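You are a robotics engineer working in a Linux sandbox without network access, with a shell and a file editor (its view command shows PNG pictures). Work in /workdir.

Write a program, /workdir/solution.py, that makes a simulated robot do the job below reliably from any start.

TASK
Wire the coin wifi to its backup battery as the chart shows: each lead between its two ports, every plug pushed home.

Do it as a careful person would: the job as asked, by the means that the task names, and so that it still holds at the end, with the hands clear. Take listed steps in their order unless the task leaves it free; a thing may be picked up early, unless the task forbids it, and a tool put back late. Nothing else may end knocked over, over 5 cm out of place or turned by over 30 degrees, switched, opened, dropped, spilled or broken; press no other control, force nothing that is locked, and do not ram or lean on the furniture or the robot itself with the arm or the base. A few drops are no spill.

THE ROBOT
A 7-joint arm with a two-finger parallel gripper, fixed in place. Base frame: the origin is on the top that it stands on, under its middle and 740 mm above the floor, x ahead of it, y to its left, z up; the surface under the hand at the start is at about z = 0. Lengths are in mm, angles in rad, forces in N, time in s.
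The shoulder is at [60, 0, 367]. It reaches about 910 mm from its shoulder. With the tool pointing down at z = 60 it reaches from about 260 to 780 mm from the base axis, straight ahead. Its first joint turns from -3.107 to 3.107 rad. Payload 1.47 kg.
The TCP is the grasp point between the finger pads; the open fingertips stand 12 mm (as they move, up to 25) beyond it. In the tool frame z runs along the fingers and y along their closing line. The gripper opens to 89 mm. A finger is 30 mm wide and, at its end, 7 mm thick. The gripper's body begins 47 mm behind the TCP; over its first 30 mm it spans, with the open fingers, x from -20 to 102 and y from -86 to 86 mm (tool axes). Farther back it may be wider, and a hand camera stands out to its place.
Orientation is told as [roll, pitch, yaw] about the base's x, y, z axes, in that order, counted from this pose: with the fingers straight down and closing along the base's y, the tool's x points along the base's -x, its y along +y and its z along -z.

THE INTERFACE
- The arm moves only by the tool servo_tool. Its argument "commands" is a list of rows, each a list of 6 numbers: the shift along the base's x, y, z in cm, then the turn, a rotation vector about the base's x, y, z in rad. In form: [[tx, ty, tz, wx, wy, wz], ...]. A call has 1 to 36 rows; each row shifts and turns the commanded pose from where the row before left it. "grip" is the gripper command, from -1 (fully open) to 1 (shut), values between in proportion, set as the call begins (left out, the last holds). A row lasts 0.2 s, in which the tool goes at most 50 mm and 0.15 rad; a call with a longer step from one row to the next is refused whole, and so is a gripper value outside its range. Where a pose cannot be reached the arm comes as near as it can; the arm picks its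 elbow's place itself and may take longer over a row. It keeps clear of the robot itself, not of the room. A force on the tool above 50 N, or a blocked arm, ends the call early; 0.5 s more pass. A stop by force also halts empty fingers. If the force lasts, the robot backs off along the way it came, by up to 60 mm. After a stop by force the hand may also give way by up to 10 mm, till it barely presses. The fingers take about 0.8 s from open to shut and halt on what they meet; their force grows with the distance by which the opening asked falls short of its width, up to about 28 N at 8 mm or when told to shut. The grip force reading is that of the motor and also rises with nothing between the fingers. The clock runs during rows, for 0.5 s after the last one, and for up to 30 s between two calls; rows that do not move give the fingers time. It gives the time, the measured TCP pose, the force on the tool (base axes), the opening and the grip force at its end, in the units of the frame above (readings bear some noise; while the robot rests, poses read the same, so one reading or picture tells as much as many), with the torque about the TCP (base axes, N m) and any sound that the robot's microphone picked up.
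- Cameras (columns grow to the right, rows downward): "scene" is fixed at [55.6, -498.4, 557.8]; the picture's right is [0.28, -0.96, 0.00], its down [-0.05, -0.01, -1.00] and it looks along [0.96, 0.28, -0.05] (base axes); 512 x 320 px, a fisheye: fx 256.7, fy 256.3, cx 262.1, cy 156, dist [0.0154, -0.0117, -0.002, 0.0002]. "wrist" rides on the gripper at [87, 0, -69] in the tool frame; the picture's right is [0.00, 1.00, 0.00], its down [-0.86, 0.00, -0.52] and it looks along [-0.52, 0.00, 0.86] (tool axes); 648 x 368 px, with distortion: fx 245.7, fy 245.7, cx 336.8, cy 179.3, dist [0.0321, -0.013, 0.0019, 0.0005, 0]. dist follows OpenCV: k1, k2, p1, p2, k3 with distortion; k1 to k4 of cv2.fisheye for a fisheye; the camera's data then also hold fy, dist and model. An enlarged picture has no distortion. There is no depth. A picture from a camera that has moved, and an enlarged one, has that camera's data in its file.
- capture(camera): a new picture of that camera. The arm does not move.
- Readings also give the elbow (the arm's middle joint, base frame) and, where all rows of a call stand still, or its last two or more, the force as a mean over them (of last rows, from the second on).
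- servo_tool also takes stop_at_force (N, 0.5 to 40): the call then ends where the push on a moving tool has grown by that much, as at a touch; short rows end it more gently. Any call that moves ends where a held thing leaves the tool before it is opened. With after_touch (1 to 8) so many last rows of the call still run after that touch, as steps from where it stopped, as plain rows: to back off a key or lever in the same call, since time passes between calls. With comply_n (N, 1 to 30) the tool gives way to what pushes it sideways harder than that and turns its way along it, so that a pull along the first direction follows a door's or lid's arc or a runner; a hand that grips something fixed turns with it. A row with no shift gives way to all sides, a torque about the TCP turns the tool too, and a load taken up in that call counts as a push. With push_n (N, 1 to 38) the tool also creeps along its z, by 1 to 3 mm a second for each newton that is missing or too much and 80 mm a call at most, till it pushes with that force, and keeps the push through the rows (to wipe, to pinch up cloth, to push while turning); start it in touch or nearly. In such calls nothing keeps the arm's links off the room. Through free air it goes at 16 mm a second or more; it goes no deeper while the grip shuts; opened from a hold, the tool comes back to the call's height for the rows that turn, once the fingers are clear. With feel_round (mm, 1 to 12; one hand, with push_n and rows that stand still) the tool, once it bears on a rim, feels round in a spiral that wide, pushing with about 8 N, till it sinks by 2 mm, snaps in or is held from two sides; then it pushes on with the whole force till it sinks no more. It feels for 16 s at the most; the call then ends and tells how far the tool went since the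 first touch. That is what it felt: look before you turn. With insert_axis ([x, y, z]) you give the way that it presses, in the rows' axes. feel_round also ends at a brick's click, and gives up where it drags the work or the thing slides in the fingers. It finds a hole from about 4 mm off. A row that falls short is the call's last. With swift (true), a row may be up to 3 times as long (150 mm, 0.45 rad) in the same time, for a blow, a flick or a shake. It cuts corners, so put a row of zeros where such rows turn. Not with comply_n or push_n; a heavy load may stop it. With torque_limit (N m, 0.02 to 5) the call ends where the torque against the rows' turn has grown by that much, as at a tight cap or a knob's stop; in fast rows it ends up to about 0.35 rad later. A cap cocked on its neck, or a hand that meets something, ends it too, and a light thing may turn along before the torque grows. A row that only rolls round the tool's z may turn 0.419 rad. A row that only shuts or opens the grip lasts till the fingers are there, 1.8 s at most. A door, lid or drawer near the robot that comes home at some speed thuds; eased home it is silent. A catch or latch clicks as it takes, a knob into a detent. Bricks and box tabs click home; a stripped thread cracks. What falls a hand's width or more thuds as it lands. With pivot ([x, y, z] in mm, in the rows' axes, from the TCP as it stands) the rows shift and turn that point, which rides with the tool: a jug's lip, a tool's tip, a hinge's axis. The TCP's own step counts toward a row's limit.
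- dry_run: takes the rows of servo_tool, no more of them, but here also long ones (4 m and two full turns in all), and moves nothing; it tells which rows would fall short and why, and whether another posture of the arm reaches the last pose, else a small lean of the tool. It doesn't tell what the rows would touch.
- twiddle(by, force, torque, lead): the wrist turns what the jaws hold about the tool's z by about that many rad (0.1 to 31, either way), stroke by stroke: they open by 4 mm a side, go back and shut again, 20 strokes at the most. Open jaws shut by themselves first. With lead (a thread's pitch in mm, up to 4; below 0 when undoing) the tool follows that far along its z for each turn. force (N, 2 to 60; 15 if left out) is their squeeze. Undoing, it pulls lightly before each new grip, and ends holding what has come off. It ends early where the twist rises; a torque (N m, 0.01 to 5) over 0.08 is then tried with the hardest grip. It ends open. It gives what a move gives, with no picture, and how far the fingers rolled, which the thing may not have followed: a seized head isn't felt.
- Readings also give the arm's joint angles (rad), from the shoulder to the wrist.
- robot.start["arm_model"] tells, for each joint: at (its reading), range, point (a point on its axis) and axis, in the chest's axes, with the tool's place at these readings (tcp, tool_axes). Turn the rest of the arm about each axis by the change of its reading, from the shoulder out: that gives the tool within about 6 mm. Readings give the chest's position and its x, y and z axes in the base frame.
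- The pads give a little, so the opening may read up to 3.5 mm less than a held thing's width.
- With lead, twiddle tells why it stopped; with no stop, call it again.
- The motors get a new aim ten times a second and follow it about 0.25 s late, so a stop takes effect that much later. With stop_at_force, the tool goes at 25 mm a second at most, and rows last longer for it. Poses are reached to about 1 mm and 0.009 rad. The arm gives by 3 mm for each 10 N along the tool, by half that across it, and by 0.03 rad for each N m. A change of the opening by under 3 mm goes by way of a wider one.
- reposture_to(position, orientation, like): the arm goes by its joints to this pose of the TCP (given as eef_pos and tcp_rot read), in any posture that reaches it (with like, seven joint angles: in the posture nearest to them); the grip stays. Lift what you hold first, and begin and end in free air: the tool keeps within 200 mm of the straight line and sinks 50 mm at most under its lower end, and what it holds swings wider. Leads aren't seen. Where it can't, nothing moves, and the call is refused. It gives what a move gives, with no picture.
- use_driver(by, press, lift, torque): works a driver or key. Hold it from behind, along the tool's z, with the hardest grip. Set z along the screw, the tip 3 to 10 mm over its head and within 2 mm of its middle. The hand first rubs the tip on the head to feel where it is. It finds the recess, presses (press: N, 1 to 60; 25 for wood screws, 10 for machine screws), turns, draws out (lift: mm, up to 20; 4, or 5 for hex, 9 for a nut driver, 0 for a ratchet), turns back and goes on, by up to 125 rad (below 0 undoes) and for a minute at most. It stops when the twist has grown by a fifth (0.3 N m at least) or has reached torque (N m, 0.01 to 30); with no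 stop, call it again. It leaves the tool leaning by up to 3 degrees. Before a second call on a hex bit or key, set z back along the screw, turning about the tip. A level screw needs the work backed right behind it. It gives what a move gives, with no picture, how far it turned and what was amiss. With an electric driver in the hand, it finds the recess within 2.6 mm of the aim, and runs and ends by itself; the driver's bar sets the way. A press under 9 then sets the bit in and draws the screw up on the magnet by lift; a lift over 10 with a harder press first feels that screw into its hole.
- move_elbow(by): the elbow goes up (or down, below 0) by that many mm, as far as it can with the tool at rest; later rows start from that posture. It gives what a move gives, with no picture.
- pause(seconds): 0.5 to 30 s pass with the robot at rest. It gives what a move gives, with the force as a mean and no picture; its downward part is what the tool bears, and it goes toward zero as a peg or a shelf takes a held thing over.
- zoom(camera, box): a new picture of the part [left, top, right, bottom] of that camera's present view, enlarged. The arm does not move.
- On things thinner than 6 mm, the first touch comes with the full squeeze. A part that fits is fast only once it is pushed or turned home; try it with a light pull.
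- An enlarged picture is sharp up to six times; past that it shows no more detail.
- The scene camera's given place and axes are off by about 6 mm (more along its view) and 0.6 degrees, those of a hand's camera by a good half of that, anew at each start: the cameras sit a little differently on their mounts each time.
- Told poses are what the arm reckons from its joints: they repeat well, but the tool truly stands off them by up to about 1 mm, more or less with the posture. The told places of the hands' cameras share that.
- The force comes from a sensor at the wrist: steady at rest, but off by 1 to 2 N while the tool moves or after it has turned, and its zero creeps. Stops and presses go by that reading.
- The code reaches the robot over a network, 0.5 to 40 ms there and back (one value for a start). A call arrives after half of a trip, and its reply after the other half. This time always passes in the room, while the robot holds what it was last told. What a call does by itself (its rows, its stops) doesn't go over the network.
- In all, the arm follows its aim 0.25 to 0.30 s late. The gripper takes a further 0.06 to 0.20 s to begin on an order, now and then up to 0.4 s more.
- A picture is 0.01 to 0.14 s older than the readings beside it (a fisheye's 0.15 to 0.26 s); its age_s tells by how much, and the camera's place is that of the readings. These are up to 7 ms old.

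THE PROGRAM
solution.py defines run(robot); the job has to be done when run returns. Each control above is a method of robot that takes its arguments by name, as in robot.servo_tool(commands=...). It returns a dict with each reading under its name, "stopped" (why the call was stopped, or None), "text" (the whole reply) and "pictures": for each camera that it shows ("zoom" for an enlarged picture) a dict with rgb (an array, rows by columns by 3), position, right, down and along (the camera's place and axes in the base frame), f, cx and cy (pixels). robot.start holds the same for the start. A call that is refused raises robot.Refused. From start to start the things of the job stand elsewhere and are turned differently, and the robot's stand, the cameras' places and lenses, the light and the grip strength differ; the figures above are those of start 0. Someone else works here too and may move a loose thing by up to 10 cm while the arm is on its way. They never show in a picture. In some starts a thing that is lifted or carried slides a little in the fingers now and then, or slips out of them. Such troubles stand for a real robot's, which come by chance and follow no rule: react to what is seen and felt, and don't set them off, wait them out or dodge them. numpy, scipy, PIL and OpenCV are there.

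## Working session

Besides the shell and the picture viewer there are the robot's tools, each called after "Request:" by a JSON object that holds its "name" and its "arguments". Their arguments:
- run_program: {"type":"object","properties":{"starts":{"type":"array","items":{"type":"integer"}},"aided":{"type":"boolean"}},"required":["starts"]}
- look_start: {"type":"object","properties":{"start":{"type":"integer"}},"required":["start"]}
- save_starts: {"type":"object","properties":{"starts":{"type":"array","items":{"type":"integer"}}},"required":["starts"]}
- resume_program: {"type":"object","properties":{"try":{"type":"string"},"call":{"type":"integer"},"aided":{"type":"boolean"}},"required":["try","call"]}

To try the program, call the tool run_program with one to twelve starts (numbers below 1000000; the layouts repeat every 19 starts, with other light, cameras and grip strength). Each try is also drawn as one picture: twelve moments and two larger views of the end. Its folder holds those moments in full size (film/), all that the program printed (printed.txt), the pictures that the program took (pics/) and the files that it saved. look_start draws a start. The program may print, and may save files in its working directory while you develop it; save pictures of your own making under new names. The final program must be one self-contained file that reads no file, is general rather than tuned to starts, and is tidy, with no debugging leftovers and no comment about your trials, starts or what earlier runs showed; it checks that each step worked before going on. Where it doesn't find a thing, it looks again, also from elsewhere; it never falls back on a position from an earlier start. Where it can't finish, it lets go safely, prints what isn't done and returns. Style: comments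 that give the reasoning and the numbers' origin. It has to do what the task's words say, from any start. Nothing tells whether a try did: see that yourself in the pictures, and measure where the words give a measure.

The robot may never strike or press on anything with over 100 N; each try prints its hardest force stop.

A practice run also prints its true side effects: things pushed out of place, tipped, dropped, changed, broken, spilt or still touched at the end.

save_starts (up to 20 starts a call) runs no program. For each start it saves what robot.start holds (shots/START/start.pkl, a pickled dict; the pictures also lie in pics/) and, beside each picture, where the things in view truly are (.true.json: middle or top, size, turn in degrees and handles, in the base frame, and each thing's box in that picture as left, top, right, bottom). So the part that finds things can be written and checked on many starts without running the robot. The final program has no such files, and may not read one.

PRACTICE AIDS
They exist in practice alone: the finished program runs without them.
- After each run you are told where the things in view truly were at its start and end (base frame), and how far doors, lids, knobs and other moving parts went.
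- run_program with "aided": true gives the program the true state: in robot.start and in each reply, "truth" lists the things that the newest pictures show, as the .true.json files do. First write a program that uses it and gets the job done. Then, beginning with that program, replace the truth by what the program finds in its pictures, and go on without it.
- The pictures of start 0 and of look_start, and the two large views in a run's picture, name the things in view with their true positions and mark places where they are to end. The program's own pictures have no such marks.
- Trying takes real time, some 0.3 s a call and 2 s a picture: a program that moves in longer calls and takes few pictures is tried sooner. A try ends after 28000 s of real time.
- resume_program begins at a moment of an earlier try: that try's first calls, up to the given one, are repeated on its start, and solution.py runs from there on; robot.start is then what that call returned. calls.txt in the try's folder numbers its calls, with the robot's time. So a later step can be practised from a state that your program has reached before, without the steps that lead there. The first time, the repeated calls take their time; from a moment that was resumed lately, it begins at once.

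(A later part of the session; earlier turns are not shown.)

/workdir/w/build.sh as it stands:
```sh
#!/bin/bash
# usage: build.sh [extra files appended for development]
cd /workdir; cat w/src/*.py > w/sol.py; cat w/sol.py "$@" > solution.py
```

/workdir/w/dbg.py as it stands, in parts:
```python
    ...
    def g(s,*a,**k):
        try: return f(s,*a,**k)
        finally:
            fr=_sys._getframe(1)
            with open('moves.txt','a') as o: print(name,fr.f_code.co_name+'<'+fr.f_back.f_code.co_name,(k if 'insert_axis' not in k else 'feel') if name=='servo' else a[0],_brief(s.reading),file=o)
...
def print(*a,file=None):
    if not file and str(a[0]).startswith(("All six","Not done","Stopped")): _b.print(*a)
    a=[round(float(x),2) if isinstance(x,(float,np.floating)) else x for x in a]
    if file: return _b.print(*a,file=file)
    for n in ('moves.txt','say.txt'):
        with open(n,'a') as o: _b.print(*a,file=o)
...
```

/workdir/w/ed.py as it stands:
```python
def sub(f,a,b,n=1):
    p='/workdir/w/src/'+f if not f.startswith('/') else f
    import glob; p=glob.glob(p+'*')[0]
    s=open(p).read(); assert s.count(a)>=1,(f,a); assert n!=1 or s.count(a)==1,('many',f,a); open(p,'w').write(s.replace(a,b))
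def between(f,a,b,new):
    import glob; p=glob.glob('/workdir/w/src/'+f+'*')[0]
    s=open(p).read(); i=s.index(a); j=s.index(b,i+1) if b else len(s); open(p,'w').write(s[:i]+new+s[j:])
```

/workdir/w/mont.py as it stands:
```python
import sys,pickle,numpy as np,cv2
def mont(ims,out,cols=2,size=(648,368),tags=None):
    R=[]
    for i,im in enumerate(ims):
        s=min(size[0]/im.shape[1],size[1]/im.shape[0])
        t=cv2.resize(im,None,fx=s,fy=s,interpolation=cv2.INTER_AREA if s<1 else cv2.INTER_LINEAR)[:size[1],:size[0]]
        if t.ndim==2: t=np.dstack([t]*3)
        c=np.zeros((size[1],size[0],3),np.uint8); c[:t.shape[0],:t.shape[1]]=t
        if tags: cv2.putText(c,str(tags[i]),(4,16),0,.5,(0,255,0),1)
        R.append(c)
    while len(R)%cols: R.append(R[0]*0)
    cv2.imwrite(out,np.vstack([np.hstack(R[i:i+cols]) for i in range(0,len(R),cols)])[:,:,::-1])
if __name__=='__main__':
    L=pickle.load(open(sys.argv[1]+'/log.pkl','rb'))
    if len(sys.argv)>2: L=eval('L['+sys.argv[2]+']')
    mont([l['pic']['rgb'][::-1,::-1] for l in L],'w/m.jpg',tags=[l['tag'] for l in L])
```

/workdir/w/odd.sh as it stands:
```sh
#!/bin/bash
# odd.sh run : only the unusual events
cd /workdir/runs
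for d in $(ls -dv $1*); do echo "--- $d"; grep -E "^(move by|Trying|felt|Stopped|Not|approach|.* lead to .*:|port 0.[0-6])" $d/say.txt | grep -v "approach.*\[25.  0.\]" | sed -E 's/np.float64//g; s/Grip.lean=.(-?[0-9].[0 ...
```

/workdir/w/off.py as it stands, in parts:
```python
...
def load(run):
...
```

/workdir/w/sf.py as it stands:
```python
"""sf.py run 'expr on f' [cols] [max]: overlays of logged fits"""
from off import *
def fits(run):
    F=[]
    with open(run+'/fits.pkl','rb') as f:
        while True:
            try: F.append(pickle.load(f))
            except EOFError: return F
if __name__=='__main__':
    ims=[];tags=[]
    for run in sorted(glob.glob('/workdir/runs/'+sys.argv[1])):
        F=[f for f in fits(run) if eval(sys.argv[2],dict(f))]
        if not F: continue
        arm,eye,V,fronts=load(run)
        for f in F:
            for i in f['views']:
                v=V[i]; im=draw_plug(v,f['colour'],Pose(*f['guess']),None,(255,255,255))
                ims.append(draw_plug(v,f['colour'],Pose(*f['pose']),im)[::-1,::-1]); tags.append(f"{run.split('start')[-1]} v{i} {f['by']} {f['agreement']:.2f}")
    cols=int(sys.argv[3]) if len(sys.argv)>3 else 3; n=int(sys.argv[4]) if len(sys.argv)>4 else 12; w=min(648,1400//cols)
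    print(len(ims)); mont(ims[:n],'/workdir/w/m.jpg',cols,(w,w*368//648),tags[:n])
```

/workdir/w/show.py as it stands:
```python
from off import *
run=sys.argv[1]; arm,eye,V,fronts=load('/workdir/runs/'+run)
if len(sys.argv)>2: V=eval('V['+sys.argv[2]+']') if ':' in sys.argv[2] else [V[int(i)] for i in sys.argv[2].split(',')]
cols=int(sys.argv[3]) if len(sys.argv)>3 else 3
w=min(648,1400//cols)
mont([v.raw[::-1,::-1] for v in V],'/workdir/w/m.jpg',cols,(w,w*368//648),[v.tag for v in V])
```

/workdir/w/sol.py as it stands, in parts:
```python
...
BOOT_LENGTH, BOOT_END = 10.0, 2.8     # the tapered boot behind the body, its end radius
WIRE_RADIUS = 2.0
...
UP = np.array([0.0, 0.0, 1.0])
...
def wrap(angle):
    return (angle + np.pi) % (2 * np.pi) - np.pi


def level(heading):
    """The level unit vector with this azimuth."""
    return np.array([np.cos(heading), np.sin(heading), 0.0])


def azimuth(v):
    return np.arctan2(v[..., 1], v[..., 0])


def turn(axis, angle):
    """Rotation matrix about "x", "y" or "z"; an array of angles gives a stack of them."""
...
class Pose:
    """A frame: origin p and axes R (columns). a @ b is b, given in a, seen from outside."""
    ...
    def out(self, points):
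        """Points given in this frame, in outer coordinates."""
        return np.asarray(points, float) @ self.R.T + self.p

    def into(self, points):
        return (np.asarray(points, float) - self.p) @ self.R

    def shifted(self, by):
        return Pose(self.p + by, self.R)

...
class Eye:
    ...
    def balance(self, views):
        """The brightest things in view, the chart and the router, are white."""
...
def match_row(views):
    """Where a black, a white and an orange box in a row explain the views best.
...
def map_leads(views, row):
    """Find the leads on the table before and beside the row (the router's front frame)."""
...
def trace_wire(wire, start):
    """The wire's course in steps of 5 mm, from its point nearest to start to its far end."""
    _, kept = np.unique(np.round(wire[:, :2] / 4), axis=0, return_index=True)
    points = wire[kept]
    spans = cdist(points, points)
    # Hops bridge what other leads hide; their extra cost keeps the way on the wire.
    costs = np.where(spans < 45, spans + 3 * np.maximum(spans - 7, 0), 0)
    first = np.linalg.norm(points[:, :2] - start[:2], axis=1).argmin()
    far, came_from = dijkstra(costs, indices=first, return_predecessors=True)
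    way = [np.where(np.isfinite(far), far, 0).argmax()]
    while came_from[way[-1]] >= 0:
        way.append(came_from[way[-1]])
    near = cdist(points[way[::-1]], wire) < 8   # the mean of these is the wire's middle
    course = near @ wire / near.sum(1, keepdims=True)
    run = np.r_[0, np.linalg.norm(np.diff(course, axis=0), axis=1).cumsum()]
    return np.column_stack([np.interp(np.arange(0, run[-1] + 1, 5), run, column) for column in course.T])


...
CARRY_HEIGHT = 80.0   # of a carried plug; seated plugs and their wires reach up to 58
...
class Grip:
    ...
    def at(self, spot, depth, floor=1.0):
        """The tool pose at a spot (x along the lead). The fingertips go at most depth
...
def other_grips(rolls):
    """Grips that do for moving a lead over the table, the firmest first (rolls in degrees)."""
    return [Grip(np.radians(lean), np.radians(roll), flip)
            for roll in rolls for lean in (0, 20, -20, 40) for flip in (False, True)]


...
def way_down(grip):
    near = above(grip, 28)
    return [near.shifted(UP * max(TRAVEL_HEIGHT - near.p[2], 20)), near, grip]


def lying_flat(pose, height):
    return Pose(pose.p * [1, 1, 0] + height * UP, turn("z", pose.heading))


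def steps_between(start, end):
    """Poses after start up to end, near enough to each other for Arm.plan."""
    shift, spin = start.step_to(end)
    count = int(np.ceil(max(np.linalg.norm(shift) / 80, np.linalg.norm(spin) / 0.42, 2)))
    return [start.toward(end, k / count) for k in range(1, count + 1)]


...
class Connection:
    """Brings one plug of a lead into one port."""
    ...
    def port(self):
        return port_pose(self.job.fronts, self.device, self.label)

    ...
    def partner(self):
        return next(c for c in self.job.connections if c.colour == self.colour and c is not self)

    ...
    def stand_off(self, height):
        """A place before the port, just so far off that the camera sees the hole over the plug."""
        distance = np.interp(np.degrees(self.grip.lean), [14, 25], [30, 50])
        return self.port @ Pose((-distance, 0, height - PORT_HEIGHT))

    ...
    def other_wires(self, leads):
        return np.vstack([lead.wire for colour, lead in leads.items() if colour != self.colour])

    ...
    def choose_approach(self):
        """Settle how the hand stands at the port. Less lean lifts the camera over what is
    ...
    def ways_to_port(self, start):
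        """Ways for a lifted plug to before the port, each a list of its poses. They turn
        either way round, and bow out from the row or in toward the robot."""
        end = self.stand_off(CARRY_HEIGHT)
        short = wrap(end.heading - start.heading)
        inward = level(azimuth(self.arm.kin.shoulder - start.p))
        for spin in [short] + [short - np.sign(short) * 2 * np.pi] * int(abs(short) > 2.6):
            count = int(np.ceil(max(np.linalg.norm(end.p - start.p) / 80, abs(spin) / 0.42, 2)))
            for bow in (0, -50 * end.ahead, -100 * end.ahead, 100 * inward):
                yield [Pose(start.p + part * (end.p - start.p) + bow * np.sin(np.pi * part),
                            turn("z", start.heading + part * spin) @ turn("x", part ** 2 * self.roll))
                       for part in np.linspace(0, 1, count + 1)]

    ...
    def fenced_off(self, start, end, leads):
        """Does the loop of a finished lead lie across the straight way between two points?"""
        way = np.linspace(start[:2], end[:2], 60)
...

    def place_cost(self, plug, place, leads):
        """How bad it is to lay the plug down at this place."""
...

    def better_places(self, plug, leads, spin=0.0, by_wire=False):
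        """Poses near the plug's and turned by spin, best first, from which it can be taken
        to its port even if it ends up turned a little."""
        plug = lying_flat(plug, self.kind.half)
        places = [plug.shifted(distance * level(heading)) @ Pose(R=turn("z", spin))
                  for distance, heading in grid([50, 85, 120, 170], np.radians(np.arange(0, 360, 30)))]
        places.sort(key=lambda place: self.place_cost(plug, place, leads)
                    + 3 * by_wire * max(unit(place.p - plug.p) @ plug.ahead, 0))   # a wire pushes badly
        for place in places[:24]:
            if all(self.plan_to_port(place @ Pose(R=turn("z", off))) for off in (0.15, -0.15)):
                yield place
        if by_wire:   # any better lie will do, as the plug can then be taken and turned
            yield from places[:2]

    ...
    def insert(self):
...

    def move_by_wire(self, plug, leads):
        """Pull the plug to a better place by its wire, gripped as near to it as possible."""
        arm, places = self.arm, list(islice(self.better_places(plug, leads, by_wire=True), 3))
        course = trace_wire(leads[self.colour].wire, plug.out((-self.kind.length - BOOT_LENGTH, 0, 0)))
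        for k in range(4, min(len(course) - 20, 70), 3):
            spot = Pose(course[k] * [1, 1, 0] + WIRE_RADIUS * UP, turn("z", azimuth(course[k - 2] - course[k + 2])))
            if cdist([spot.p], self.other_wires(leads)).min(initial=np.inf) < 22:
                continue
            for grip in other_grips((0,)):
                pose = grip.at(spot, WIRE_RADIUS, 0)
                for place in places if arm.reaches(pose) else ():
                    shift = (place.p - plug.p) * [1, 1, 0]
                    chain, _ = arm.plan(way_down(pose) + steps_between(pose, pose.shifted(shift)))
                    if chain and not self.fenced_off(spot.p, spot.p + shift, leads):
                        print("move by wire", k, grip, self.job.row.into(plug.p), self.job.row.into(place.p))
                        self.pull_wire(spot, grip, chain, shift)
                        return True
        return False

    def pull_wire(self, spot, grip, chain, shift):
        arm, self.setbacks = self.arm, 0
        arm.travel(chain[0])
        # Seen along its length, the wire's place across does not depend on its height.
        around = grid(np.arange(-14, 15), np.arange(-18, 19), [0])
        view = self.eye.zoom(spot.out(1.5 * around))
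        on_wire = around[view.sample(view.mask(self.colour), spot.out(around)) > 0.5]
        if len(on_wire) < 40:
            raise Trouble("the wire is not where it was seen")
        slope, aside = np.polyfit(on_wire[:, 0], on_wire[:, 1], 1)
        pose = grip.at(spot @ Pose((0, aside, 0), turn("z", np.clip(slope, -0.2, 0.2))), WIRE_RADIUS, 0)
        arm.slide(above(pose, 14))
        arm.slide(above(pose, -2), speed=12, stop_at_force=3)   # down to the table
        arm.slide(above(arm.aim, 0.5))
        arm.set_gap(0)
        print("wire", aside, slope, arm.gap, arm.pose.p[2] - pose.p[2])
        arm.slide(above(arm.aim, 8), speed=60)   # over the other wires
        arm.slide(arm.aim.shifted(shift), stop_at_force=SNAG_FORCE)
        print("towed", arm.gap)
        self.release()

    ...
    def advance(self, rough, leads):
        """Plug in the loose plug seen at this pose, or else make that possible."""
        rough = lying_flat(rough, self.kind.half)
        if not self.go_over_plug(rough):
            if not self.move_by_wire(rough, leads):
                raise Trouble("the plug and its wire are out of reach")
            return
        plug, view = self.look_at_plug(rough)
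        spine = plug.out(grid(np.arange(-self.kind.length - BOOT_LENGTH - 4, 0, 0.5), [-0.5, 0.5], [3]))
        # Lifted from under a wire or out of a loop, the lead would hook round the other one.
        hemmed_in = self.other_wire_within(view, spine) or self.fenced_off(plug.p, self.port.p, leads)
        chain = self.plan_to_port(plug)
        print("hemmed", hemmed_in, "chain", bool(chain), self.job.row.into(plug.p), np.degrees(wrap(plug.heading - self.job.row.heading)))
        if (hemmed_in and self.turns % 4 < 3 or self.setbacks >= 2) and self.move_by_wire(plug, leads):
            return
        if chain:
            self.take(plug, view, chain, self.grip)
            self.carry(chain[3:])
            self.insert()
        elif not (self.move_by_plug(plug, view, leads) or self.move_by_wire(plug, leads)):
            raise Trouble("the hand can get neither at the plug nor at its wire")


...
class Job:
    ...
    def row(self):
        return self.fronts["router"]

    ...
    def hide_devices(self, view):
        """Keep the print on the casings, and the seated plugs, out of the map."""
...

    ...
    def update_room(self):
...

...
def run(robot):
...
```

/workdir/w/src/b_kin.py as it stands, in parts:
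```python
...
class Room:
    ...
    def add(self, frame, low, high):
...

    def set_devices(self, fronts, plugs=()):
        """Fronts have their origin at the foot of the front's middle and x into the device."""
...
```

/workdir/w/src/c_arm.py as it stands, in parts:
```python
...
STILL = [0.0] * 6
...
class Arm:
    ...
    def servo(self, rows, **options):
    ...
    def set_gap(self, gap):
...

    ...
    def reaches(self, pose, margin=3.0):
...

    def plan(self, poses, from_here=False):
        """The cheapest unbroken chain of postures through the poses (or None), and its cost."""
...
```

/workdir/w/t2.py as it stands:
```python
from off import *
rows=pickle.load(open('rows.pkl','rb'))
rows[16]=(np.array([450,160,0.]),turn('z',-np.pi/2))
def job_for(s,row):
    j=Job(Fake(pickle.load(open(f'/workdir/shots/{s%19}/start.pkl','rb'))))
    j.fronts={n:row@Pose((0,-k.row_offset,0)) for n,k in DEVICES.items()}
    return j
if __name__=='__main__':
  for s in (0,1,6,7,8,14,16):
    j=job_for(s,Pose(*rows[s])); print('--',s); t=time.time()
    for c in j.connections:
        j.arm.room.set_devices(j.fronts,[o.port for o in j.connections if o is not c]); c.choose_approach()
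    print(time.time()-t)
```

View /workdir/runs/013_start1901/film.png

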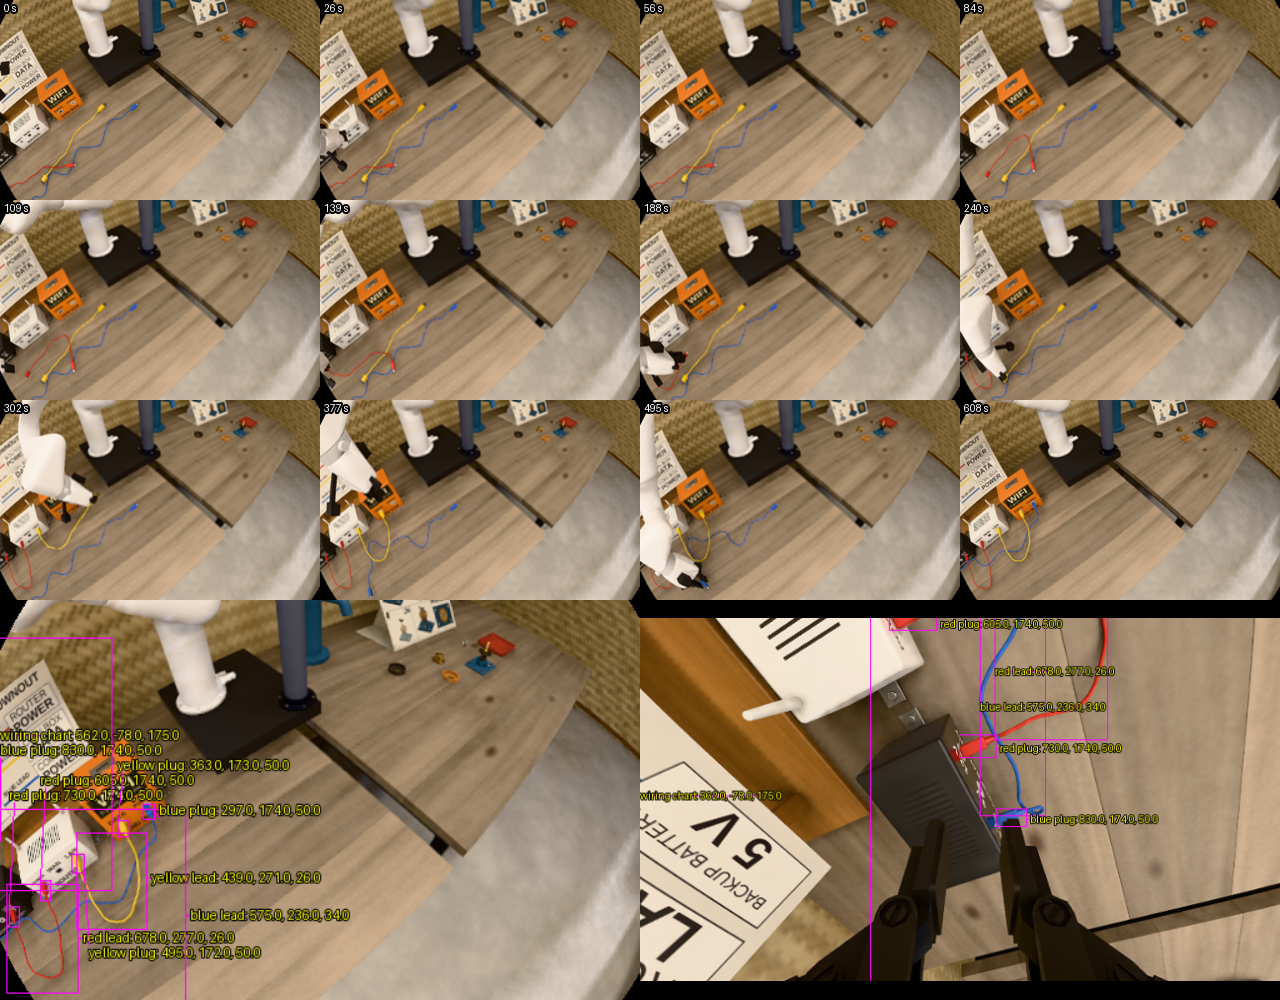

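```bash
cd /workdir/runs; tail -16 013_start1906/say.txt | cut -c1-140; grep -A30 "== blue" 013_start1901/say.txt | grep -E "^(==|hemmed|move)" | cut -c1-170; cd ../w; python3 sf.py '013_start190[61]' 'by=="look_at_port" and colour=="blue"' 3 6
```

```text
hemmed False chain True [-244.05 -301.06    7.06] -92.91
both 1.0 [  44.24 -701.28    6.25] [ -1.54  -0.36 -93.71]
closed False 13.3
held [-0.21  0.   -0.53] 0.11
port 0.97 [0.   0.05 0.1 ]
miss [0.73 0.26 0.51]
miss [-0.67 -0.74 -0.59]
push [-3.16  0.64 -0.33]  [-0.5  0.  -0.4]
push [ 1.47  0.54 -0.52] snap [-0.8  1.2 -0.2]
in port blue lead to coin box POWER 1.0 [0.13 0.2  0.  ]
in port yellow lead to coin box DATA 1.0 [0.09 0.39 0.01]
in port yellow lead to router LAN 1.0 [ 0.56 -0.06  0.01]
in port red lead to router POWER 1.0 [0.17 0.3  0.02]
in port red lead to battery 12 V 1.0 [-0.25 -0.38  0.02]
in port blue lead to battery 5 V 1.0 [0.11 0.21 0.02]
All six plugs are home.
== blue lead to battery 5 V 2
hemmed False chain False [-233.78  199.24    6.54] 96.44
move by plug Grip(lean=np.float64(0.3490658503988659), roll=np.float64(0.0), flip=False) [-233.78  199.24    6.54] [-233.99   29.24    6.5 ]
== blue lead to battery 5 V 2
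hemmed True chain False [-262.63   32.2     6.77] 160.58
move by wire 4 Grip(lean=np.float64(0.0), roll=np.float64(0.0), flip=False) [-262.63   32.2     6.77] [-262.77  -87.8     6.5 ]
== blue lead to battery 5 V 2
hemmed True chain True [-267.39 -104.4     7.03] -165.33
move by wire 4 Grip(lean=np.float64(0.0), roll=np.float64(0.0), flip=False) [-267.39 -104.4     7.03] [-267.33  -54.4     6.5 ]
== blue lead to battery 5 V 2
hemmed True chain True [-266.41  -56.07    6.98] -164.36
== blue lead to coin box POWER 1
hemmed False chain True [-136.15 -311.04    6.76] -98.07
6
```

View /workdir/w/m.jpg

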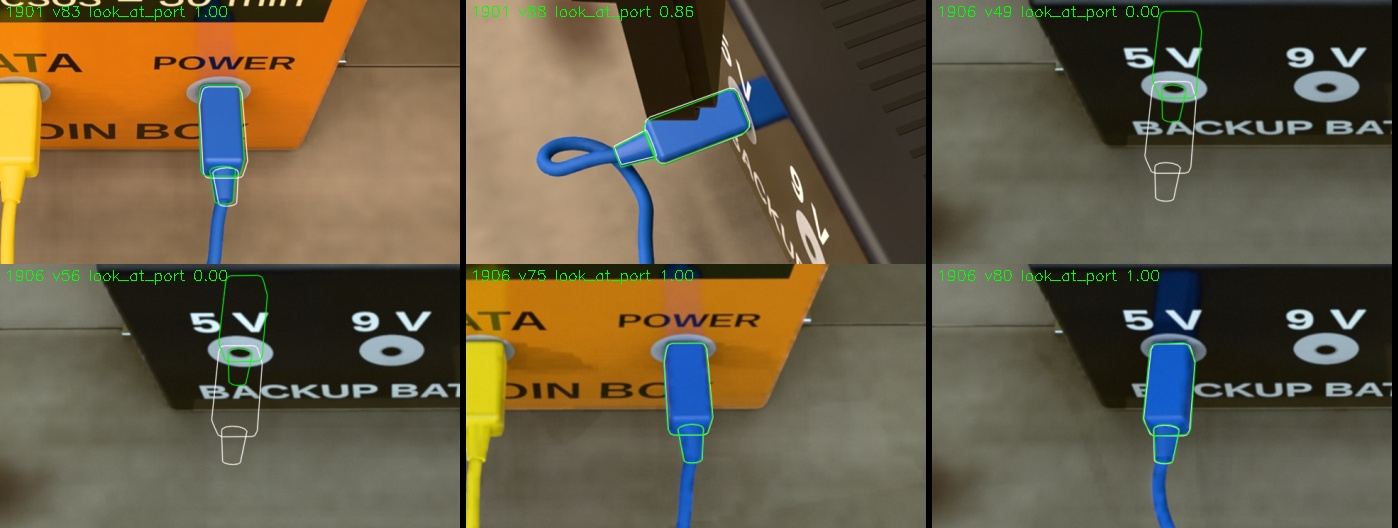

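```bash
cd /workdir/w; cat > moves.py <<'E'
import glob,re,sys,numpy as np
def nums(s): return [float(x) for x in re.findall(r'-?\d+\.\d*(?:e[-+]\d+)?',s)]
for d in sorted(glob.glob(f'/workdir/runs/{sys.argv[1]}*')):
    B=open(d+'/say.txt').read().split('==')[1:]; out=[]
    for b,n in zip(B,B[1:]):
        m=re.search(r'move by (\w+) (\d*).*flip=(.)\w+\) (.*)',b); h=re.search(r'hemmed (.)\w+ chain (.)(.*)',b); g=re.search(r'hemmed (.)\w+ chain (.)(.*)',n)
        if not m: continue
        v=np.array(nums(m[4])); sh=v[3:5]-v[:2]; hd=nums(h[3])[3] if h else np.nan; a=np.radians(hd if h else 90)
        loc=np.array([[np.cos(a),np.sin(a)],[-np.sin(a),np.cos(a)]])@sh
        s=f"{b.split()[0][0]}{b.split()[3][0]} {h[1]+h[2] if h else '--'} {m[1][0]}{m[2]} ({loc[0]:.0f},{loc[1]:.0f}) h{hd:.0f}"
        if g and b.split('\n')[0][:-2]==n.split('\n')[0][:-2]:
            w=nums(g[3]); s+=f">{w[3]:.0f} e{np.linalg.norm(w[:2]-v[3:5]):.0f} {g[1]+g[2]}"
        out.append(s)
    print(int(d.split('start')[-1])%19,' | '.join(out))
E
python3 moves.py 013; grep "slide<line_up" /workdir/runs/013_start1901/moves.txt | tail -4 | grep -o "force=[^ ]*"
```

```text
1 rb -- w4 (-170,0) hnan>113 e13 FT | bb FF p (-169,19) h96>161 e29 TF | bb TF w4 (-40,113) h161>-165 e17 TT | bb TT w4 (-13,-48) h-165>-164 e2 TT
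2 rb FF w16 (-128,112) h86>88 e26 FT
3 yr TT w4 (-82,21) h90>97 e6 FT
4 rb FF w13 (-33,78) h82>75 e21 FT | yr TT w4 (-47,17) h96>102 e8 FT
5 rb FF p (-31,79) h84>106 e10 FT | yr TT w34 (-86,146) h105>70 e109 TT | yr TT w28 (-49,70) h70>39 e57 FT
6 rr FF p (-92,-77) h-70>-72 e2 FT | yr TT w19 (-114,126) h78>40 e93 TT | bb -- w28 (-25,43) hnan | bb -- w25 (-147,85) hnan>46 e33 FT
8 rb FF p (-118,22) h71>4 e12 FT | yr TF w4 (-29,80) h100>103 e2 FT | yc FF p (-105,-58) h-59>-38 e8 FT | bb FF w19 (-149,82) h89>72 e37 FT
9 yr TT w4 (-66,53) h84>86 e4 FT | bb TF w67 (13,84) h84>83 e85 TF | bb TF w10 (11,84) h83>65 e25 TT | bb TT w40 (-78,91) h65>49 e90 TT
13 rb FF p (-168,29) h85>84 e1 FT | yr TT w10 (-14,84) h95>79 e20 FT | bc FF p (-51,-109) h-110>-97 e8 FT
15 yr TT w4 (-119,12) h81>116 e18 FT | yc FF p (-79,-90) h-154>-64 e5 FT | bb TF w28 (-30,116) h60>28 e74 TT | bc FF p (-41,-28) h-109>-109 e2 FT
16 rb FF p (-101,137) h84>114 e21 FT | yr TT w25 (-44,73) h89>64 e39 TT | yr TT w37 (-70,48) h64>54 e35 TT
18 rr FF w25 (-73,-95) h-67>-37 e66 TT | rr TT w7 (-135,104) h-37>-36 e3 TT | rr TT w7 (-8,-49) h-36>-36 e2 TT | yr TT w19 (-168,-24) h67>66 e43 TT | yr TT w52 (-66,-54) h66>86 e59 TT | yr TT w4 (-80,-28) h86>90 e5 FT
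force=[-0.1,-0.1,-0.3]
force=[0.3,0.0,-0.6]
force=[0.1,0.0,-0.4]
force=[0.0,0.1,-0.3]
```

```bash
cd /workdir/w; cat > state.py <<'E'
from t2 import *
import re
def nums(s): return [float(x) for x in re.findall(r'-?\d+\.\d*(?:e[-+]\d+)?',s)]
def states(run):
    """yields (job, connection, leads, plug, block text, views) for every attempt of a run"""
    d='/workdir/runs/'+run; arm,eye,V,fr=load(d)
    j=job_for(int(run.split('start')[1].split('_')[0]),fr['router']); j.fronts=fr
    import builtins,sol; sol.print=lambda *a:None
    for c in j.connections:
        j.arm.room.set_devices(fr,[o.port for o in j.connections if o is not c]); c.choose_approach()
    del sol.print
    B=re.split(r'\n== ',open(d+'/moves.txt').read())
    for before,b in zip(B,B[1:]):
        idx=[int(i) for i in re.findall(r'VIEW (\d+) look_over_table',before)]
        c=next(c for c in j.connections if b.startswith(str(c))); j.update_room()
        h=re.search(r'hemmed .*',b); plug=None
        if h: x,y,z,a=nums(h[0]); plug=j.row@Pose((x,y,z),turn('z',np.radians(a)))
        def leads():
            for i in idx: j.hide_devices(V[i])
            return map_leads([V[i] for i in idx],j.row)
        yield j,c,leads,plug,b,[V[i] for i in idx]
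        if 'snap' in b: c.home=True
if __name__=='__main__':
    for j,c,leads,plug,b,vs in states('013_start1908'):
        if 'neither' in b:
            L=leads(); print(plug.p,np.degrees(plug.heading)); mont([v.raw[::-1,::-1] for v in vs],'m.jpg',2,(648,368),[v.tag for v in vs])
            for p in islice(c.better_places(plug,L,by_wire=True),3): print(p.p)
            course=trace_wire(L['blue'].wire,plug.out((-38,0,0))); print(len(course))
            for k in range(4,min(70,len(course)-3),6):
                spot = Pose(course[k] * [1, 1, 0] + WIRE_RADIUS * UP, turn("z", azimuth(course[k - 2] - course[k + 2])))
                print(k,course[k],round(cdist([spot.p],c.other_wires(L)).min()),[int(j.arm.reaches(g.at(spot,2,0))) for g in other_grips((0,))])
            break
E
python3 state.py
```

```text
[-56.24 257.18   6.67] 173.00171350170186
[ 17.37 299.68   6.5 ]
[ 47.68 317.18   6.5 ]
[-31.24 300.48   6.5 ]
19
4 [  1.13 248.95   6.  ] 178 [0, 0, 0, 0, 0, 0, 0, 0]
10 [ 30.04 242.87   6.  ] 151 [0, 0, 0, 0, 0, 0, 0, 0]
```

View /workdir/w/m.jpg

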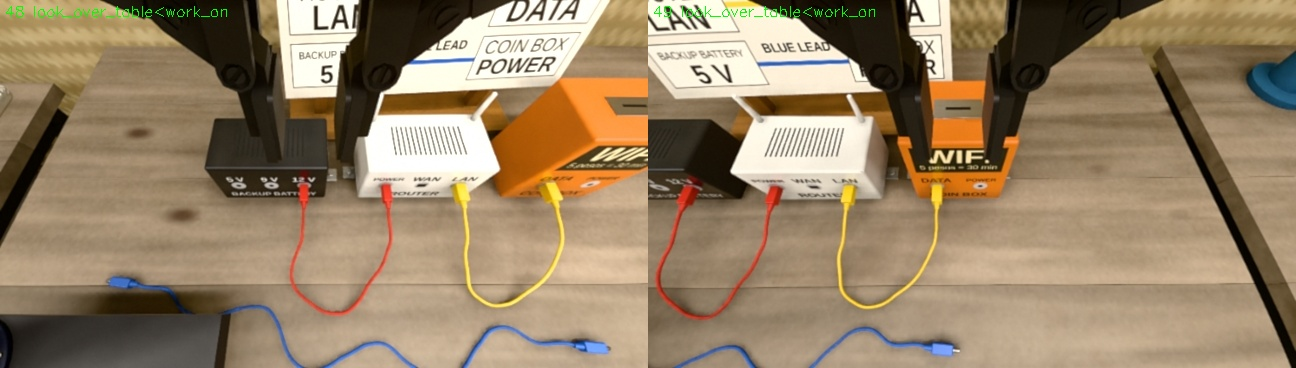

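```bash
cd /workdir/w; cp -r src src_013; cat > e6.py <<'E'
from ed import *
sub('h_','''    # Hops bridge what other leads hide; their extra cost keeps the way on the wire.
    costs = np.where(spans < 45, spans + 3 * np.maximum(spans - 7, 0), 0)''','''    # Hops bridge what other things hide; their extra cost keeps the way on the wire.
    costs = np.where(spans < 100, spans + np.maximum(spans - 7, 0) ** 2 / 8, 0)''')
between('i_','''        """Ways for a lifted plug''','''            count = int(np.ceil(max(np.linalg.norm(end.p''','''        """Ways for a lifted plug to before the port, each a list of its poses. They run
        straight, or bow out from the row or in toward the robot."""
        end = self.stand_off(CARRY_HEIGHT)
        inward = level(azimuth(self.arm.kin.shoulder - start.p))
        # Turned through the heading toward its other end, the lead would get a curl. That
        # does no harm to the contact, but it is kept as a last resort.
        outward = azimuth(self.port.p - self.partner.port.p)
        spins = [wrap(end.heading - outward) - wrap(start.heading - outward)]
        if self.turns >= 3 and abs(spins[0]) > 2.6:
            spins.append(spins[0] - np.sign(spins[0]) * 2 * np.pi)
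        for spin in spins:
''')
between('i_','    def move_by_wire','    def pull_wire','''    def move_by_wire(self, plug, leads):
        """Pull the plug to a better place by its wire."""
        arm = self.arm
        course = trace_wire(leads[self.colour].wire, plug.out((-self.kind.length - BOOT_LENGTH, 0, 0)))
        spots = [Pose(course[k] * [1, 1, 0] + WIRE_RADIUS * UP, turn("z", azimuth(course[k - 2] - course[k + 2])))
                 for k in range(4, min(len(course) - 20, 70), 3)]
        holds = [(spot, grip) for spot in spots if cdist([spot.p], self.other_wires(leads)).min(initial=np.inf) > 22
                 for grip in other_grips((0,)) if arm.reaches(grip.at(spot, WIRE_RADIUS, 0))]
        for place in islice(self.better_places(plug, leads, by_wire=True), 3) if holds else ():
            shift = (place.p - plug.p) * [1, 1, 0]
            # Sideways, the plug follows only a grip close to it. Backward, a grip farther
            # off keeps the slack from buckling next to the plug and turning it.
            best = max(-shift @ plug.ahead, 0) ** 2 / np.linalg.norm(shift)
            for spot, grip in sorted(holds, key=lambda hold: abs(np.linalg.norm(hold[0].p - plug.p) - best)):
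                pose = grip.at(spot, WIRE_RADIUS, 0)
                chain, _ = arm.plan(way_down(pose) + steps_between(pose, pose.shifted(shift)))
                if chain and not self.fenced_off(spot.p, spot.p + shift, leads):
                    print("move by wire", round(np.linalg.norm(spot.p - plug.p)), grip, self.job.row.into(plug.p), self.job.row.into(place.p))
                    self.pull_wire(spot, grip, chain, shift)
                    return True
        return False

''')
sub('i_','''    def better_places(self, plug, leads, spin=0.0, by_wire=False):
        """Poses near the plug's and turned by spin, best first, from which it can be taken
        to its port even if it ends up turned a little."""
        plug = lying_flat(plug, self.kind.half)
''','''    def better_places(self, plug, leads, spin=0.0, lever=0.0):
        """Poses near the plug's and turned by spin, best first, from which it can be taken
        to its port even if it ends up turned a little. lever is the distance from the plug
        at which its wire is gripped, or 0 for a grip on the plug itself."""
        plug = lying_flat(plug, self.kind.half)

        def cost(place):
            along, across, _ = plug.into(place.p)
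            pushed = max(along if lever else -along, 0)   # a pushed wire buckles
            return self.place_cost(plug, place, leads) + pushed / (20 if lever else 80) + abs(across) * lever / 8000

''')
between('i_','''        places.sort(key=lambda place: self.place_cost(plug, place, leads)
                    + 3''','''        for place in places[:24]''','''        places.sort(key=cost)
''')
sub('i_','        if by_wire:   # any','        if lever:   # any')
sub('i_','''        for place in islice(self.better_places(plug, leads, by_wire=True), 3) if holds else ():
''','''        if not holds:
            return False
        for place in islice(self.better_places(plug, leads, lever=np.linalg.norm(holds[0][0].p - plug.p)), 3):
''')
sub('i_','''        if (hemmed_in and self.turns % 4 < 3 or self.setbacks >= 2) and self.move_by_wire(plug, leads):''','''        # The means take turns, so that none which does not help is tried over and over.
        by_wire = self.setbacks >= 2 or (self.turns % 4 < 3 if hemmed_in else not chain and self.turns % 2 == 0)
        if by_wire and self.move_by_wire(plug, leads):''')
E
python3 e6.py; ./build.sh w/dbg.py; python3 - <<'E'
import sys; sys.path.insert(0,'/workdir/w')
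from state import *
Connection.pull_wire=lambda *a:None
for run in ('013_start1908','013_start1901','013_start1909'):
    for j,c,leads,plug,b,vs in states(run):
        if plug is not None and ('neither' in b or 'move by' in b):
            t=time.time(); r=c.move_by_wire(plug,leads()); print(c,r,round(time.time()-t,1))
            if 'neither' in b: break
E
```

```text
move by wire 57 Grip(lean=np.float64(0.3490658503988659), roll=np.float64(0.0), flip=False) [-36.94 257.69   6.65] [-86.94 257.76   6.5 ]
red lead to battery 12 V True 2.1
move by wire 56 Grip(lean=np.float64(0.0), roll=np.float64(0.0), flip=False) [-100.09   77.89    8.22] [-142.69    4.34    7.5 ]
yellow lead to router LAN True 2.0
move by wire 88 Grip(lean=np.float64(0.0), roll=np.float64(0.0), flip=False) [ -17.71 -327.65    8.42] [-121.55 -267.5     7.5 ]
yellow lead to coin box DATA True 2.3
move by wire 284 Grip(lean=np.float64(0.0), roll=np.float64(0.0), flip=False) [-132.72  456.12    6.67] [-90.33 382.45   6.5 ]
blue lead to battery 5 V True 2.1
move by wire 162 Grip(lean=np.float64(0.0), roll=np.float64(0.0), flip=False) [-233.78  199.24    6.54] [-233.98   29.24    6.5 ]
blue lead to battery 5 V True 1.6
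move by wire 57 Grip(lean=np.float64(0.0), roll=np.float64(0.0), flip=False) [-262.63   32.2     6.77] [-262.83 -137.8     6.5 ]
blue lead to battery 5 V True 3.6
move by wire 57 Grip(lean=np.float64(0.0), roll=np.float64(0.0), flip=False) [-267.39 -104.4     7.03] [-242.34  -61.13    6.5 ]
blue lead to battery 5 V True 4.9
move by wire 57 Grip(lean=np.float64(0.0), roll=np.float64(0.0), flip=False) [-95.57  72.75   8.87] [-155.48   12.45    7.5 ]
yellow lead to router LAN True 1.6
move by wire 329 Grip(lean=np.float64(0.0), roll=np.float64(0.0), flip=True) [-28.   216.27   6.78] [-110.17  238.01    6.5 ]
blue lead to battery 5 V True 1.2
move by wire 89 Grip(lean=np.float64(0.3490658503988659), roll=np.float64(0.0), flip=False) [-27.44 216.7    6.88] [-109.61  238.44    6.5 ]
blue lead to battery 5 V True 1.4
move by wire 207 Grip(lean=np.float64(0.0), roll=np.float64(0.0), flip=False) [-86.18 230.22   7.22] [-201.99  198.79    6.5 ]
blue lead to battery 5 V True 3.3
```

```bash
cd /workdir/w; cat > e7.py <<'E'
from ed import *
between('i_','''                pose = grip.at(spot, WIRE_RADIUS, 0)
                chain, _''','''                    print("move by wire"''','''                lever, stretched = np.linalg.norm([spot.p - plug.p, spot.p + shift - plug.p], axis=1)
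                if (lever > 130 and stretched < lever + 25) or self.fenced_off(spot.p, spot.p + shift, leads):
                    continue
                pose = grip.at(spot, WIRE_RADIUS, 0)
                chain, _ = arm.plan(way_down(pose) + steps_between(pose, pose.shifted(shift)))
                if chain:
''')
E
python3 e7.py; cat > drop.py <<'E'

# ---- development only: let each plug slip out once on the way, to rehearse the recovery
_fo=Connection.follow; _dropped=set()
def _follow(s,chain):
    if _sys._getframe(1).f_code.co_name=='carry' and (str(s),s.colour=='yellow' and s.setbacks%2) not in _dropped:
        _dropped.add((str(s),s.colour=='yellow' and s.setbacks%2))
        n=1+int(abs(s.arm.reading['t'])*1000)%len(chain)
        _fo(s,chain[:n]); s.arm.set_gap(26); s.arm.servo([STILL]*3); s.arm.set_gap(0); print('DROP',n,len(chain),s.arm.gap,s.arm.sounds[-8:]); chain=chain[n:]
    return _fo(s,chain)
Connection.follow=_follow
E
./build.sh w/dbg.py w/drop.py; python3 -c "import sys; sys.path.insert(0,'/workdir'); import solution"
```

```text
(no output)
```

Request:
{"name": "run_program", "arguments": {"starts": [2001,2002,2003,2004,1996,2010], "aided": true}}

```text
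start 2001: the program ran to its end; ended at 1061 s after 720 calls; force stops 0; side effects: none; picture: runs/014_start2001/film.png
truly, at the start (base frame, mm): red lead middle [210.0, -387.0, 3.0]; red plug middle [173.0, -189.0, 7.0], turned 11.0 degrees; red plug middle [247.0, -585.0, 7.0], turned 10.0 degrees; yellow lead middle [199.0, -567.0, 4.0]; yellow plug middle [258.0, -383.0, 8.0], turned -19.0 degrees; blue lead middle [98.0, -360.0, 2.0]; blue plug middle [155.0, -44.0, 7.0], turned -10.0 degrees; wiring chart middle [531.0, -404.0, 175.0], turned -94.0 degrees
truly, at the end (base frame, mm): red lead middle [179.0, -300.0, 22.0]; red plug middle [276.0, -220.0, 50.0], turned -90.0 degrees; red plug middle [276.0, -346.0, 50.0], turned 92.0 degrees; yellow lead middle [179.0, -513.0, 25.0]; yellow plug middle [278.0, -455.0, 50.0], turned -90.0 degrees; yellow plug middle [278.0, -587.0, 50.0], turned 90.0 degrees; blue lead middle [169.0, -382.0, 22.0]; blue plug middle [276.0, -120.0, 50.0], turned -90.0 degrees; blue plug middle [276.0, -653.0, 50.0], turned 90.0 degrees; wiring chart middle [531.0, -404.0, 175.0], turned -94.0 degrees
All six plugs are home.

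start 2002: the program ran to its end; ended at 1013 s after 688 calls; force stops 0; side effects: none; picture: runs/014_start2002/film.png
truly, at the start (base frame, mm): red lead middle [154.0, -451.0, 4.0]; red plug middle [167.0, -249.0, 7.0], turned -2.0 degrees; red plug middle [142.0, -652.0, 7.0], turned -2.0 degrees; yellow lead middle [155.0, -577.0, 4.0]; yellow plug middle [194.0, -399.0, 8.0], turned -28.0 degrees; yellow plug middle [145.0, -764.0, 8.0], turned -11.0 degrees; blue lead middle [205.0, -370.0, 2.0]; blue plug middle [166.0, -51.0, 7.0], turned 7.0 degrees; blue plug middle [245.0, -690.0, 7.0], turned 7.0 degrees; wiring chart middle [557.0, -384.0, 175.0], turned -81.0 degrees
truly, at the end (base frame, mm): red lead middle [179.0, -339.0, 31.0]; red plug middle [276.0, -270.0, 50.0], turned -90.0 degrees; red plug middle [276.0, -395.0, 50.0], turned 91.0 degrees; yellow lead middle [179.0, -561.0, 26.0]; yellow plug middle [277.0, -505.0, 50.0], turned -90.0 degrees; yellow plug middle [278.0, -637.0, 50.0], turned 90.0 degrees; blue lead middle [177.0, -430.0, 18.0]; blue plug middle [276.0, -170.0, 50.0], turned -90.0 degrees; blue plug middle [276.0, -703.0, 50.0], turned 90.0 degrees; wiring chart middle [557.0, -384.0, 175.0], turned -81.0 degrees
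All six plugs are home.

start 2003: the program ran to its end; ended at 1441 s after 911 calls; force stops 0; side effects: none; picture: runs/014_start2003/film.png
truly, at the start (base frame, mm): red lead middle [344.0, 276.0, 3.0]; red plug middle [156.0, 348.0, 7.0], turned 71.0 degrees; red plug middle [536.0, 213.0, 7.0], turned 72.0 degrees; yellow lead middle [524.0, 328.0, 3.0]; yellow plug middle [335.0, 292.0, 8.0], turned 100.0 degrees; yellow plug middle [713.0, 365.0, 8.0], turned 101.0 degrees; blue lead middle [278.0, 215.0, 2.0]; blue plug middle [597.0, 175.0, 7.0], turned 83.0 degrees
truly, at the end (base frame, mm): red lead middle [289.0, 272.0, 25.0]; red plug middle [220.0, 376.0, 50.0], turned 1.0 degrees; red plug middle [345.0, 376.0, 50.0], turned -180.0 degrees; yellow lead middle [504.0, 282.0, 25.0]; yellow plug middle [455.0, 378.0, 50.0], turned 0.0 degrees; yellow plug middle [587.0, 378.0, 50.0], turned -180.0 degrees; blue lead middle [393.0, 289.0, 26.0]; blue plug middle [120.0, 376.0, 50.0], turned -180.0 degrees; wiring chart middle [399.0, 584.0, 175.0], turned 3.0 degrees
All six plugs are home.

start 2004: the program ran to its end; ended at 1188 s after 766 calls; force stops 0; side effects: none; picture: runs/014_start2004/film.png
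truly, at the start (base frame, mm): red lead middle [352.0, -21.0, 3.0]; red plug middle [199.0, 111.0, 7.0], turned 49.0 degrees; red plug middle [504.0, -153.0, 7.0], turned 49.0 degrees; yellow lead middle [498.0, -111.0, 3.0]; yellow plug middle [376.0, 39.0, 8.0], turned 39.0 degrees; yellow plug middle [621.0, -260.0, 8.0], turned 39.0 degrees; blue lead middle [528.0, -62.0, 2.0]; blue plug middle [325.0, 187.0, 7.0], turned 39.0 degrees; blue plug middle [730.0, -312.0, 7.0], turned 39.0 degrees; wiring chart middle [551.0, 289.0, 175.0], turned -41.0 degrees
truly, at the end (base frame, mm): red lead middle [316.0, 70.0, 25.0]; red plug middle [351.0, 181.0, 50.0], turned -45.0 degrees; red plug middle [439.0, 92.0, 50.0], turned 135.0 degrees; yellow lead middle [487.0, -91.0, 25.0]; yellow plug middle [518.0, 16.0, 50.0], turned -45.0 degrees; yellow plug middle [611.0, -78.0, 50.0], turned 135.0 degrees; blue lead middle [389.0, -13.0, 22.0]; blue plug middle [280.0, 251.0, 50.0], turned -45.0 degrees; blue plug middle [657.0, -126.0, 50.0], turned 135.0 degrees; wiring chart middle [551.0, 289.0, 175.0], turned -41.0 degrees
All six plugs are home.

start 1996: the program ran to its end; ended at 50 s after 22 calls; force stops 0; side effects: none; picture: runs/014_start1996/film.png
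truly, at the start (base frame, mm): red lead middle [626.0, 308.0, 4.0]; red plug middle [436.0, 370.0, 11.0], turned -115.0 degrees; yellow lead middle [392.0, 285.0, 3.0]; yellow plug middle [575.0, 349.0, 8.0], turned -68.0 degrees; yellow plug middle [205.0, 234.0, 8.0], turned -76.0 degrees; blue lead middle [417.0, 356.0, 2.0]; blue plug middle [736.0, 392.0, 7.0], turned -84.0 degrees; blue plug middle [97.0, 321.0, 7.0], turned -84.0 degrees; wiring chart middle [562.0, -78.0, 175.0], turned -180.0 degrees
truly, at the end (base frame, mm): red lead middle [626.0, 308.0, 4.0]; red plug middle [825.0, 277.0, 7.0], turned -95.0 degrees; red plug middle [436.0, 370.0, 11.0], turned -115.0 degrees; yellow lead middle [392.0, 285.0, 3.0]; yellow plug middle [575.0, 349.0, 8.0], turned -68.0 degrees; yellow plug middle [205.0, 234.0, 8.0], turned -76.0 degrees; blue lead middle [417.0, 356.0, 2.0]; blue plug middle [736.0, 392.0, 7.0], turned -84.0 degrees; blue plug middle [97.0, 321.0, 7.0], turned -84.0 degrees; wiring chart middle [562.0, -78.0, 175.0], turned -180.0 degrees
Stopped: the three devices were not found
Not done: red lead to battery 12 V; red lead to router POWER; yellow lead to router LAN; yellow lead to coin box DATA; blue lead to battery 5 V; blue lead to coin box POWER

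start 2010: the program ran to its end; ended at 1124 s after 724 calls; force stops 0; side effects: none; picture: runs/014_start2010/film.png
truly, at the start (base frame, mm): red lead middle [394.0, 27.0, 3.0]; red plug middle [271.0, 187.0, 7.0], turned 37.0 degrees; red plug middle [522.0, -129.0, 7.0], turned 48.0 degrees; yellow lead middle [568.0, -205.0, 3.0]; yellow plug middle [451.0, -51.0, 12.0], turned 44.0 degrees; yellow plug middle [680.0, -363.0, 8.0], turned 35.0 degrees; blue lead middle [526.0, -189.0, 3.0]; blue plug middle [390.0, 110.0, 7.0], turned 34.0 degrees; blue plug middle [749.0, -424.0, 7.0], turned 34.0 degrees; wiring chart middle [788.0, 126.0, 175.0], turned -52.0 degrees
truly, at the end (base frame, mm): red lead middle [384.0, 5.0, 25.0]; red plug middle [421.0, 110.0, 50.0], turned -45.0 degrees; red plug middle [510.0, 22.0, 50.0], turned 135.0 degrees; yellow lead middle [619.0, -172.0, 25.0]; yellow plug middle [589.0, -55.0, 50.0], turned -45.0 degrees; yellow plug middle [682.0, -149.0, 50.0], turned 135.0 degrees; blue lead middle [463.0, -76.0, 15.0]; blue plug middle [351.0, 181.0, 50.0], turned -45.0 degrees; blue plug middle [727.0, -196.0, 49.0], turned 135.0 degrees; wiring chart middle [788.0, 126.0, 175.0], turned -52.0 degrees
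All six plugs are home.
```

```bash
cd /workdir/w; ./odd.sh 014 200 | grep -v "^move by\|^approach\|slipped"; grep -c DROP /workdir/runs/014*/say.txt | sed 's/.*start//' | tr '\n' ' '; python3 show.py 014_start1996 '0:8' 4; python3 - <<'E'
import sys; sys.path.insert(0,'/workdir/w')
from off import *
arm,eye,V,fr=load('/workdir/runs/014_start1996')
for n in (3,4,8):
    eye.balance(V[:n]); s,f=match_row(V[:n]); print(n,eye.gains,s,f['router'].p,np.degrees(f['router'].heading))
E
```

```text
--- 014_start1996
Stopped: the three devices were not found
Not done: red battery 12 V; red router POWER; yellow router LAN; yellow coin box DATA; blue battery 5 V; blue coin box POWER
--- 014_start2001
Trying another way: a move was refused: it found no way there; nothing moved
blue battery 5 V: two looks at the plug disagree
Trying another way: a move was refused: it found no way there; nothing moved
--- 014_start2002
--- 014_start2003
2 blue battery 5 V: the plug is not where it was seen
3 Trying another way: a move was refused: it found no way there; nothing moved
blue battery 5 V: the plug is not where it was seen
Trying another way: a move was refused: it found no way there; nothing moved
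Trying another way: there is no clear way for the arm
blue coin box POWER: a move was refused: it found no way there; nothing moved
blue battery 5 V: the plug is not where it was seen
--- 014_start2004
--- 014_start2010
yellow coin box DATA: a move was refused: it found no way there; nothing moved
1996/say.txt:0 2001/say.txt:8 2002/say.txt:8 2003/say.txt:7 2004/say.txt:8 2010/say.txt:7 3 [1.   0.99 1.01] 0.36189964 [550. 150.   0.] -90.00000000000001
4 [1.   0.99 1.01] 0.36867863 [550. 150.   0.] -90.00000000000001
8 [1.   0.99 1.01] 0.4000445 [550. 150.   0.] -90.00000000000001
```

View /workdir/w/m.jpg

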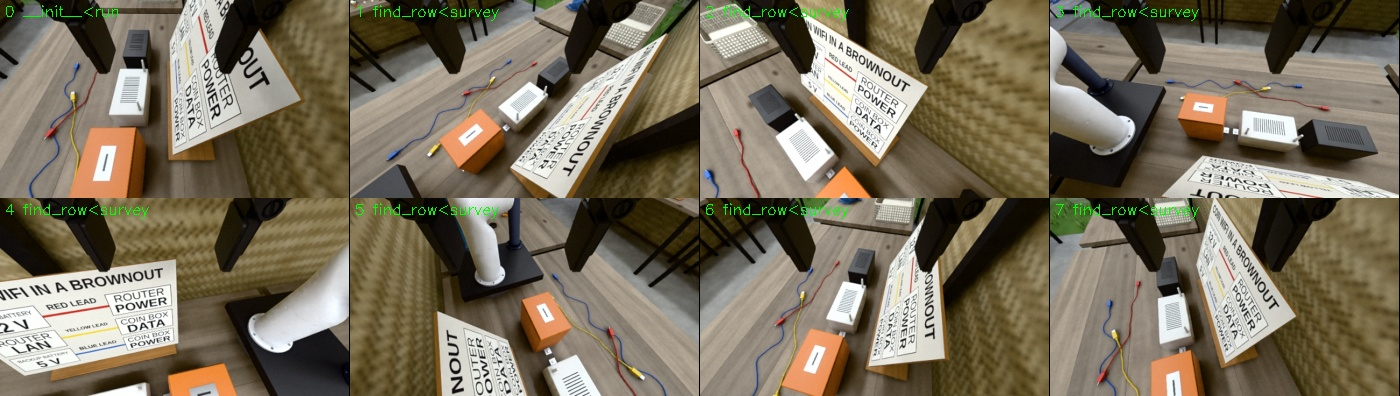

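Request:
{"name": "save_starts", "arguments": {"starts": [3000,3001,3002,3003,3004,3005,3006,3007,3008,3009,3010,3011,3012,3013,3014,3015,3016,3017,3018,3019]}}

```text
shots/3000: start.pkl, pics/000_scene.true.json, pics/000_wrist.true.json
shots/3001: start.pkl, pics/000_scene.true.json, pics/000_wrist.true.json
shots/3002: start.pkl, pics/000_scene.true.json, pics/000_wrist.true.json
shots/3003: start.pkl, pics/000_scene.true.json, pics/000_wrist.true.json
shots/3004: start.pkl, pics/000_scene.true.json, pics/000_wrist.true.json
shots/3005: start.pkl, pics/000_scene.true.json, pics/000_wrist.true.json
shots/3006: start.pkl, pics/000_scene.true.json, pics/000_wrist.true.json
shots/3007: start.pkl, pics/000_scene.true.json, pics/000_wrist.true.json
shots/3008: start.pkl, pics/000_scene.true.json, pics/000_wrist.true.json
shots/3009: start.pkl, pics/000_scene.true.json, pics/000_wrist.true.json
shots/3010: start.pkl, pics/000_scene.true.json, pics/000_wrist.true.json
shots/3011: start.pkl, pics/000_scene.true.json, pics/000_wrist.true.json
shots/3012: start.pkl, pics/000_scene.true.json, pics/000_wrist.true.json
shots/3013: start.pkl, pics/000_scene.true.json, pics/000_wrist.true.json
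shots/3014: start.pkl, pics/000_scene.true.json, pics/000_wrist.true.json
shots/3015: start.pkl, pics/000_scene.true.json, pics/000_wrist.true.json
shots/3016: start.pkl, pics/000_scene.true.json, pics/000_wrist.true.json
shots/3017: start.pkl, pics/000_scene.true.json, pics/000_wrist.true.json
shots/3018: start.pkl, pics/000_scene.true.json, pics/000_wrist.true.json
shots/3019: start.pkl, pics/000_scene.true.json, pics/000_wrist.true.json
```

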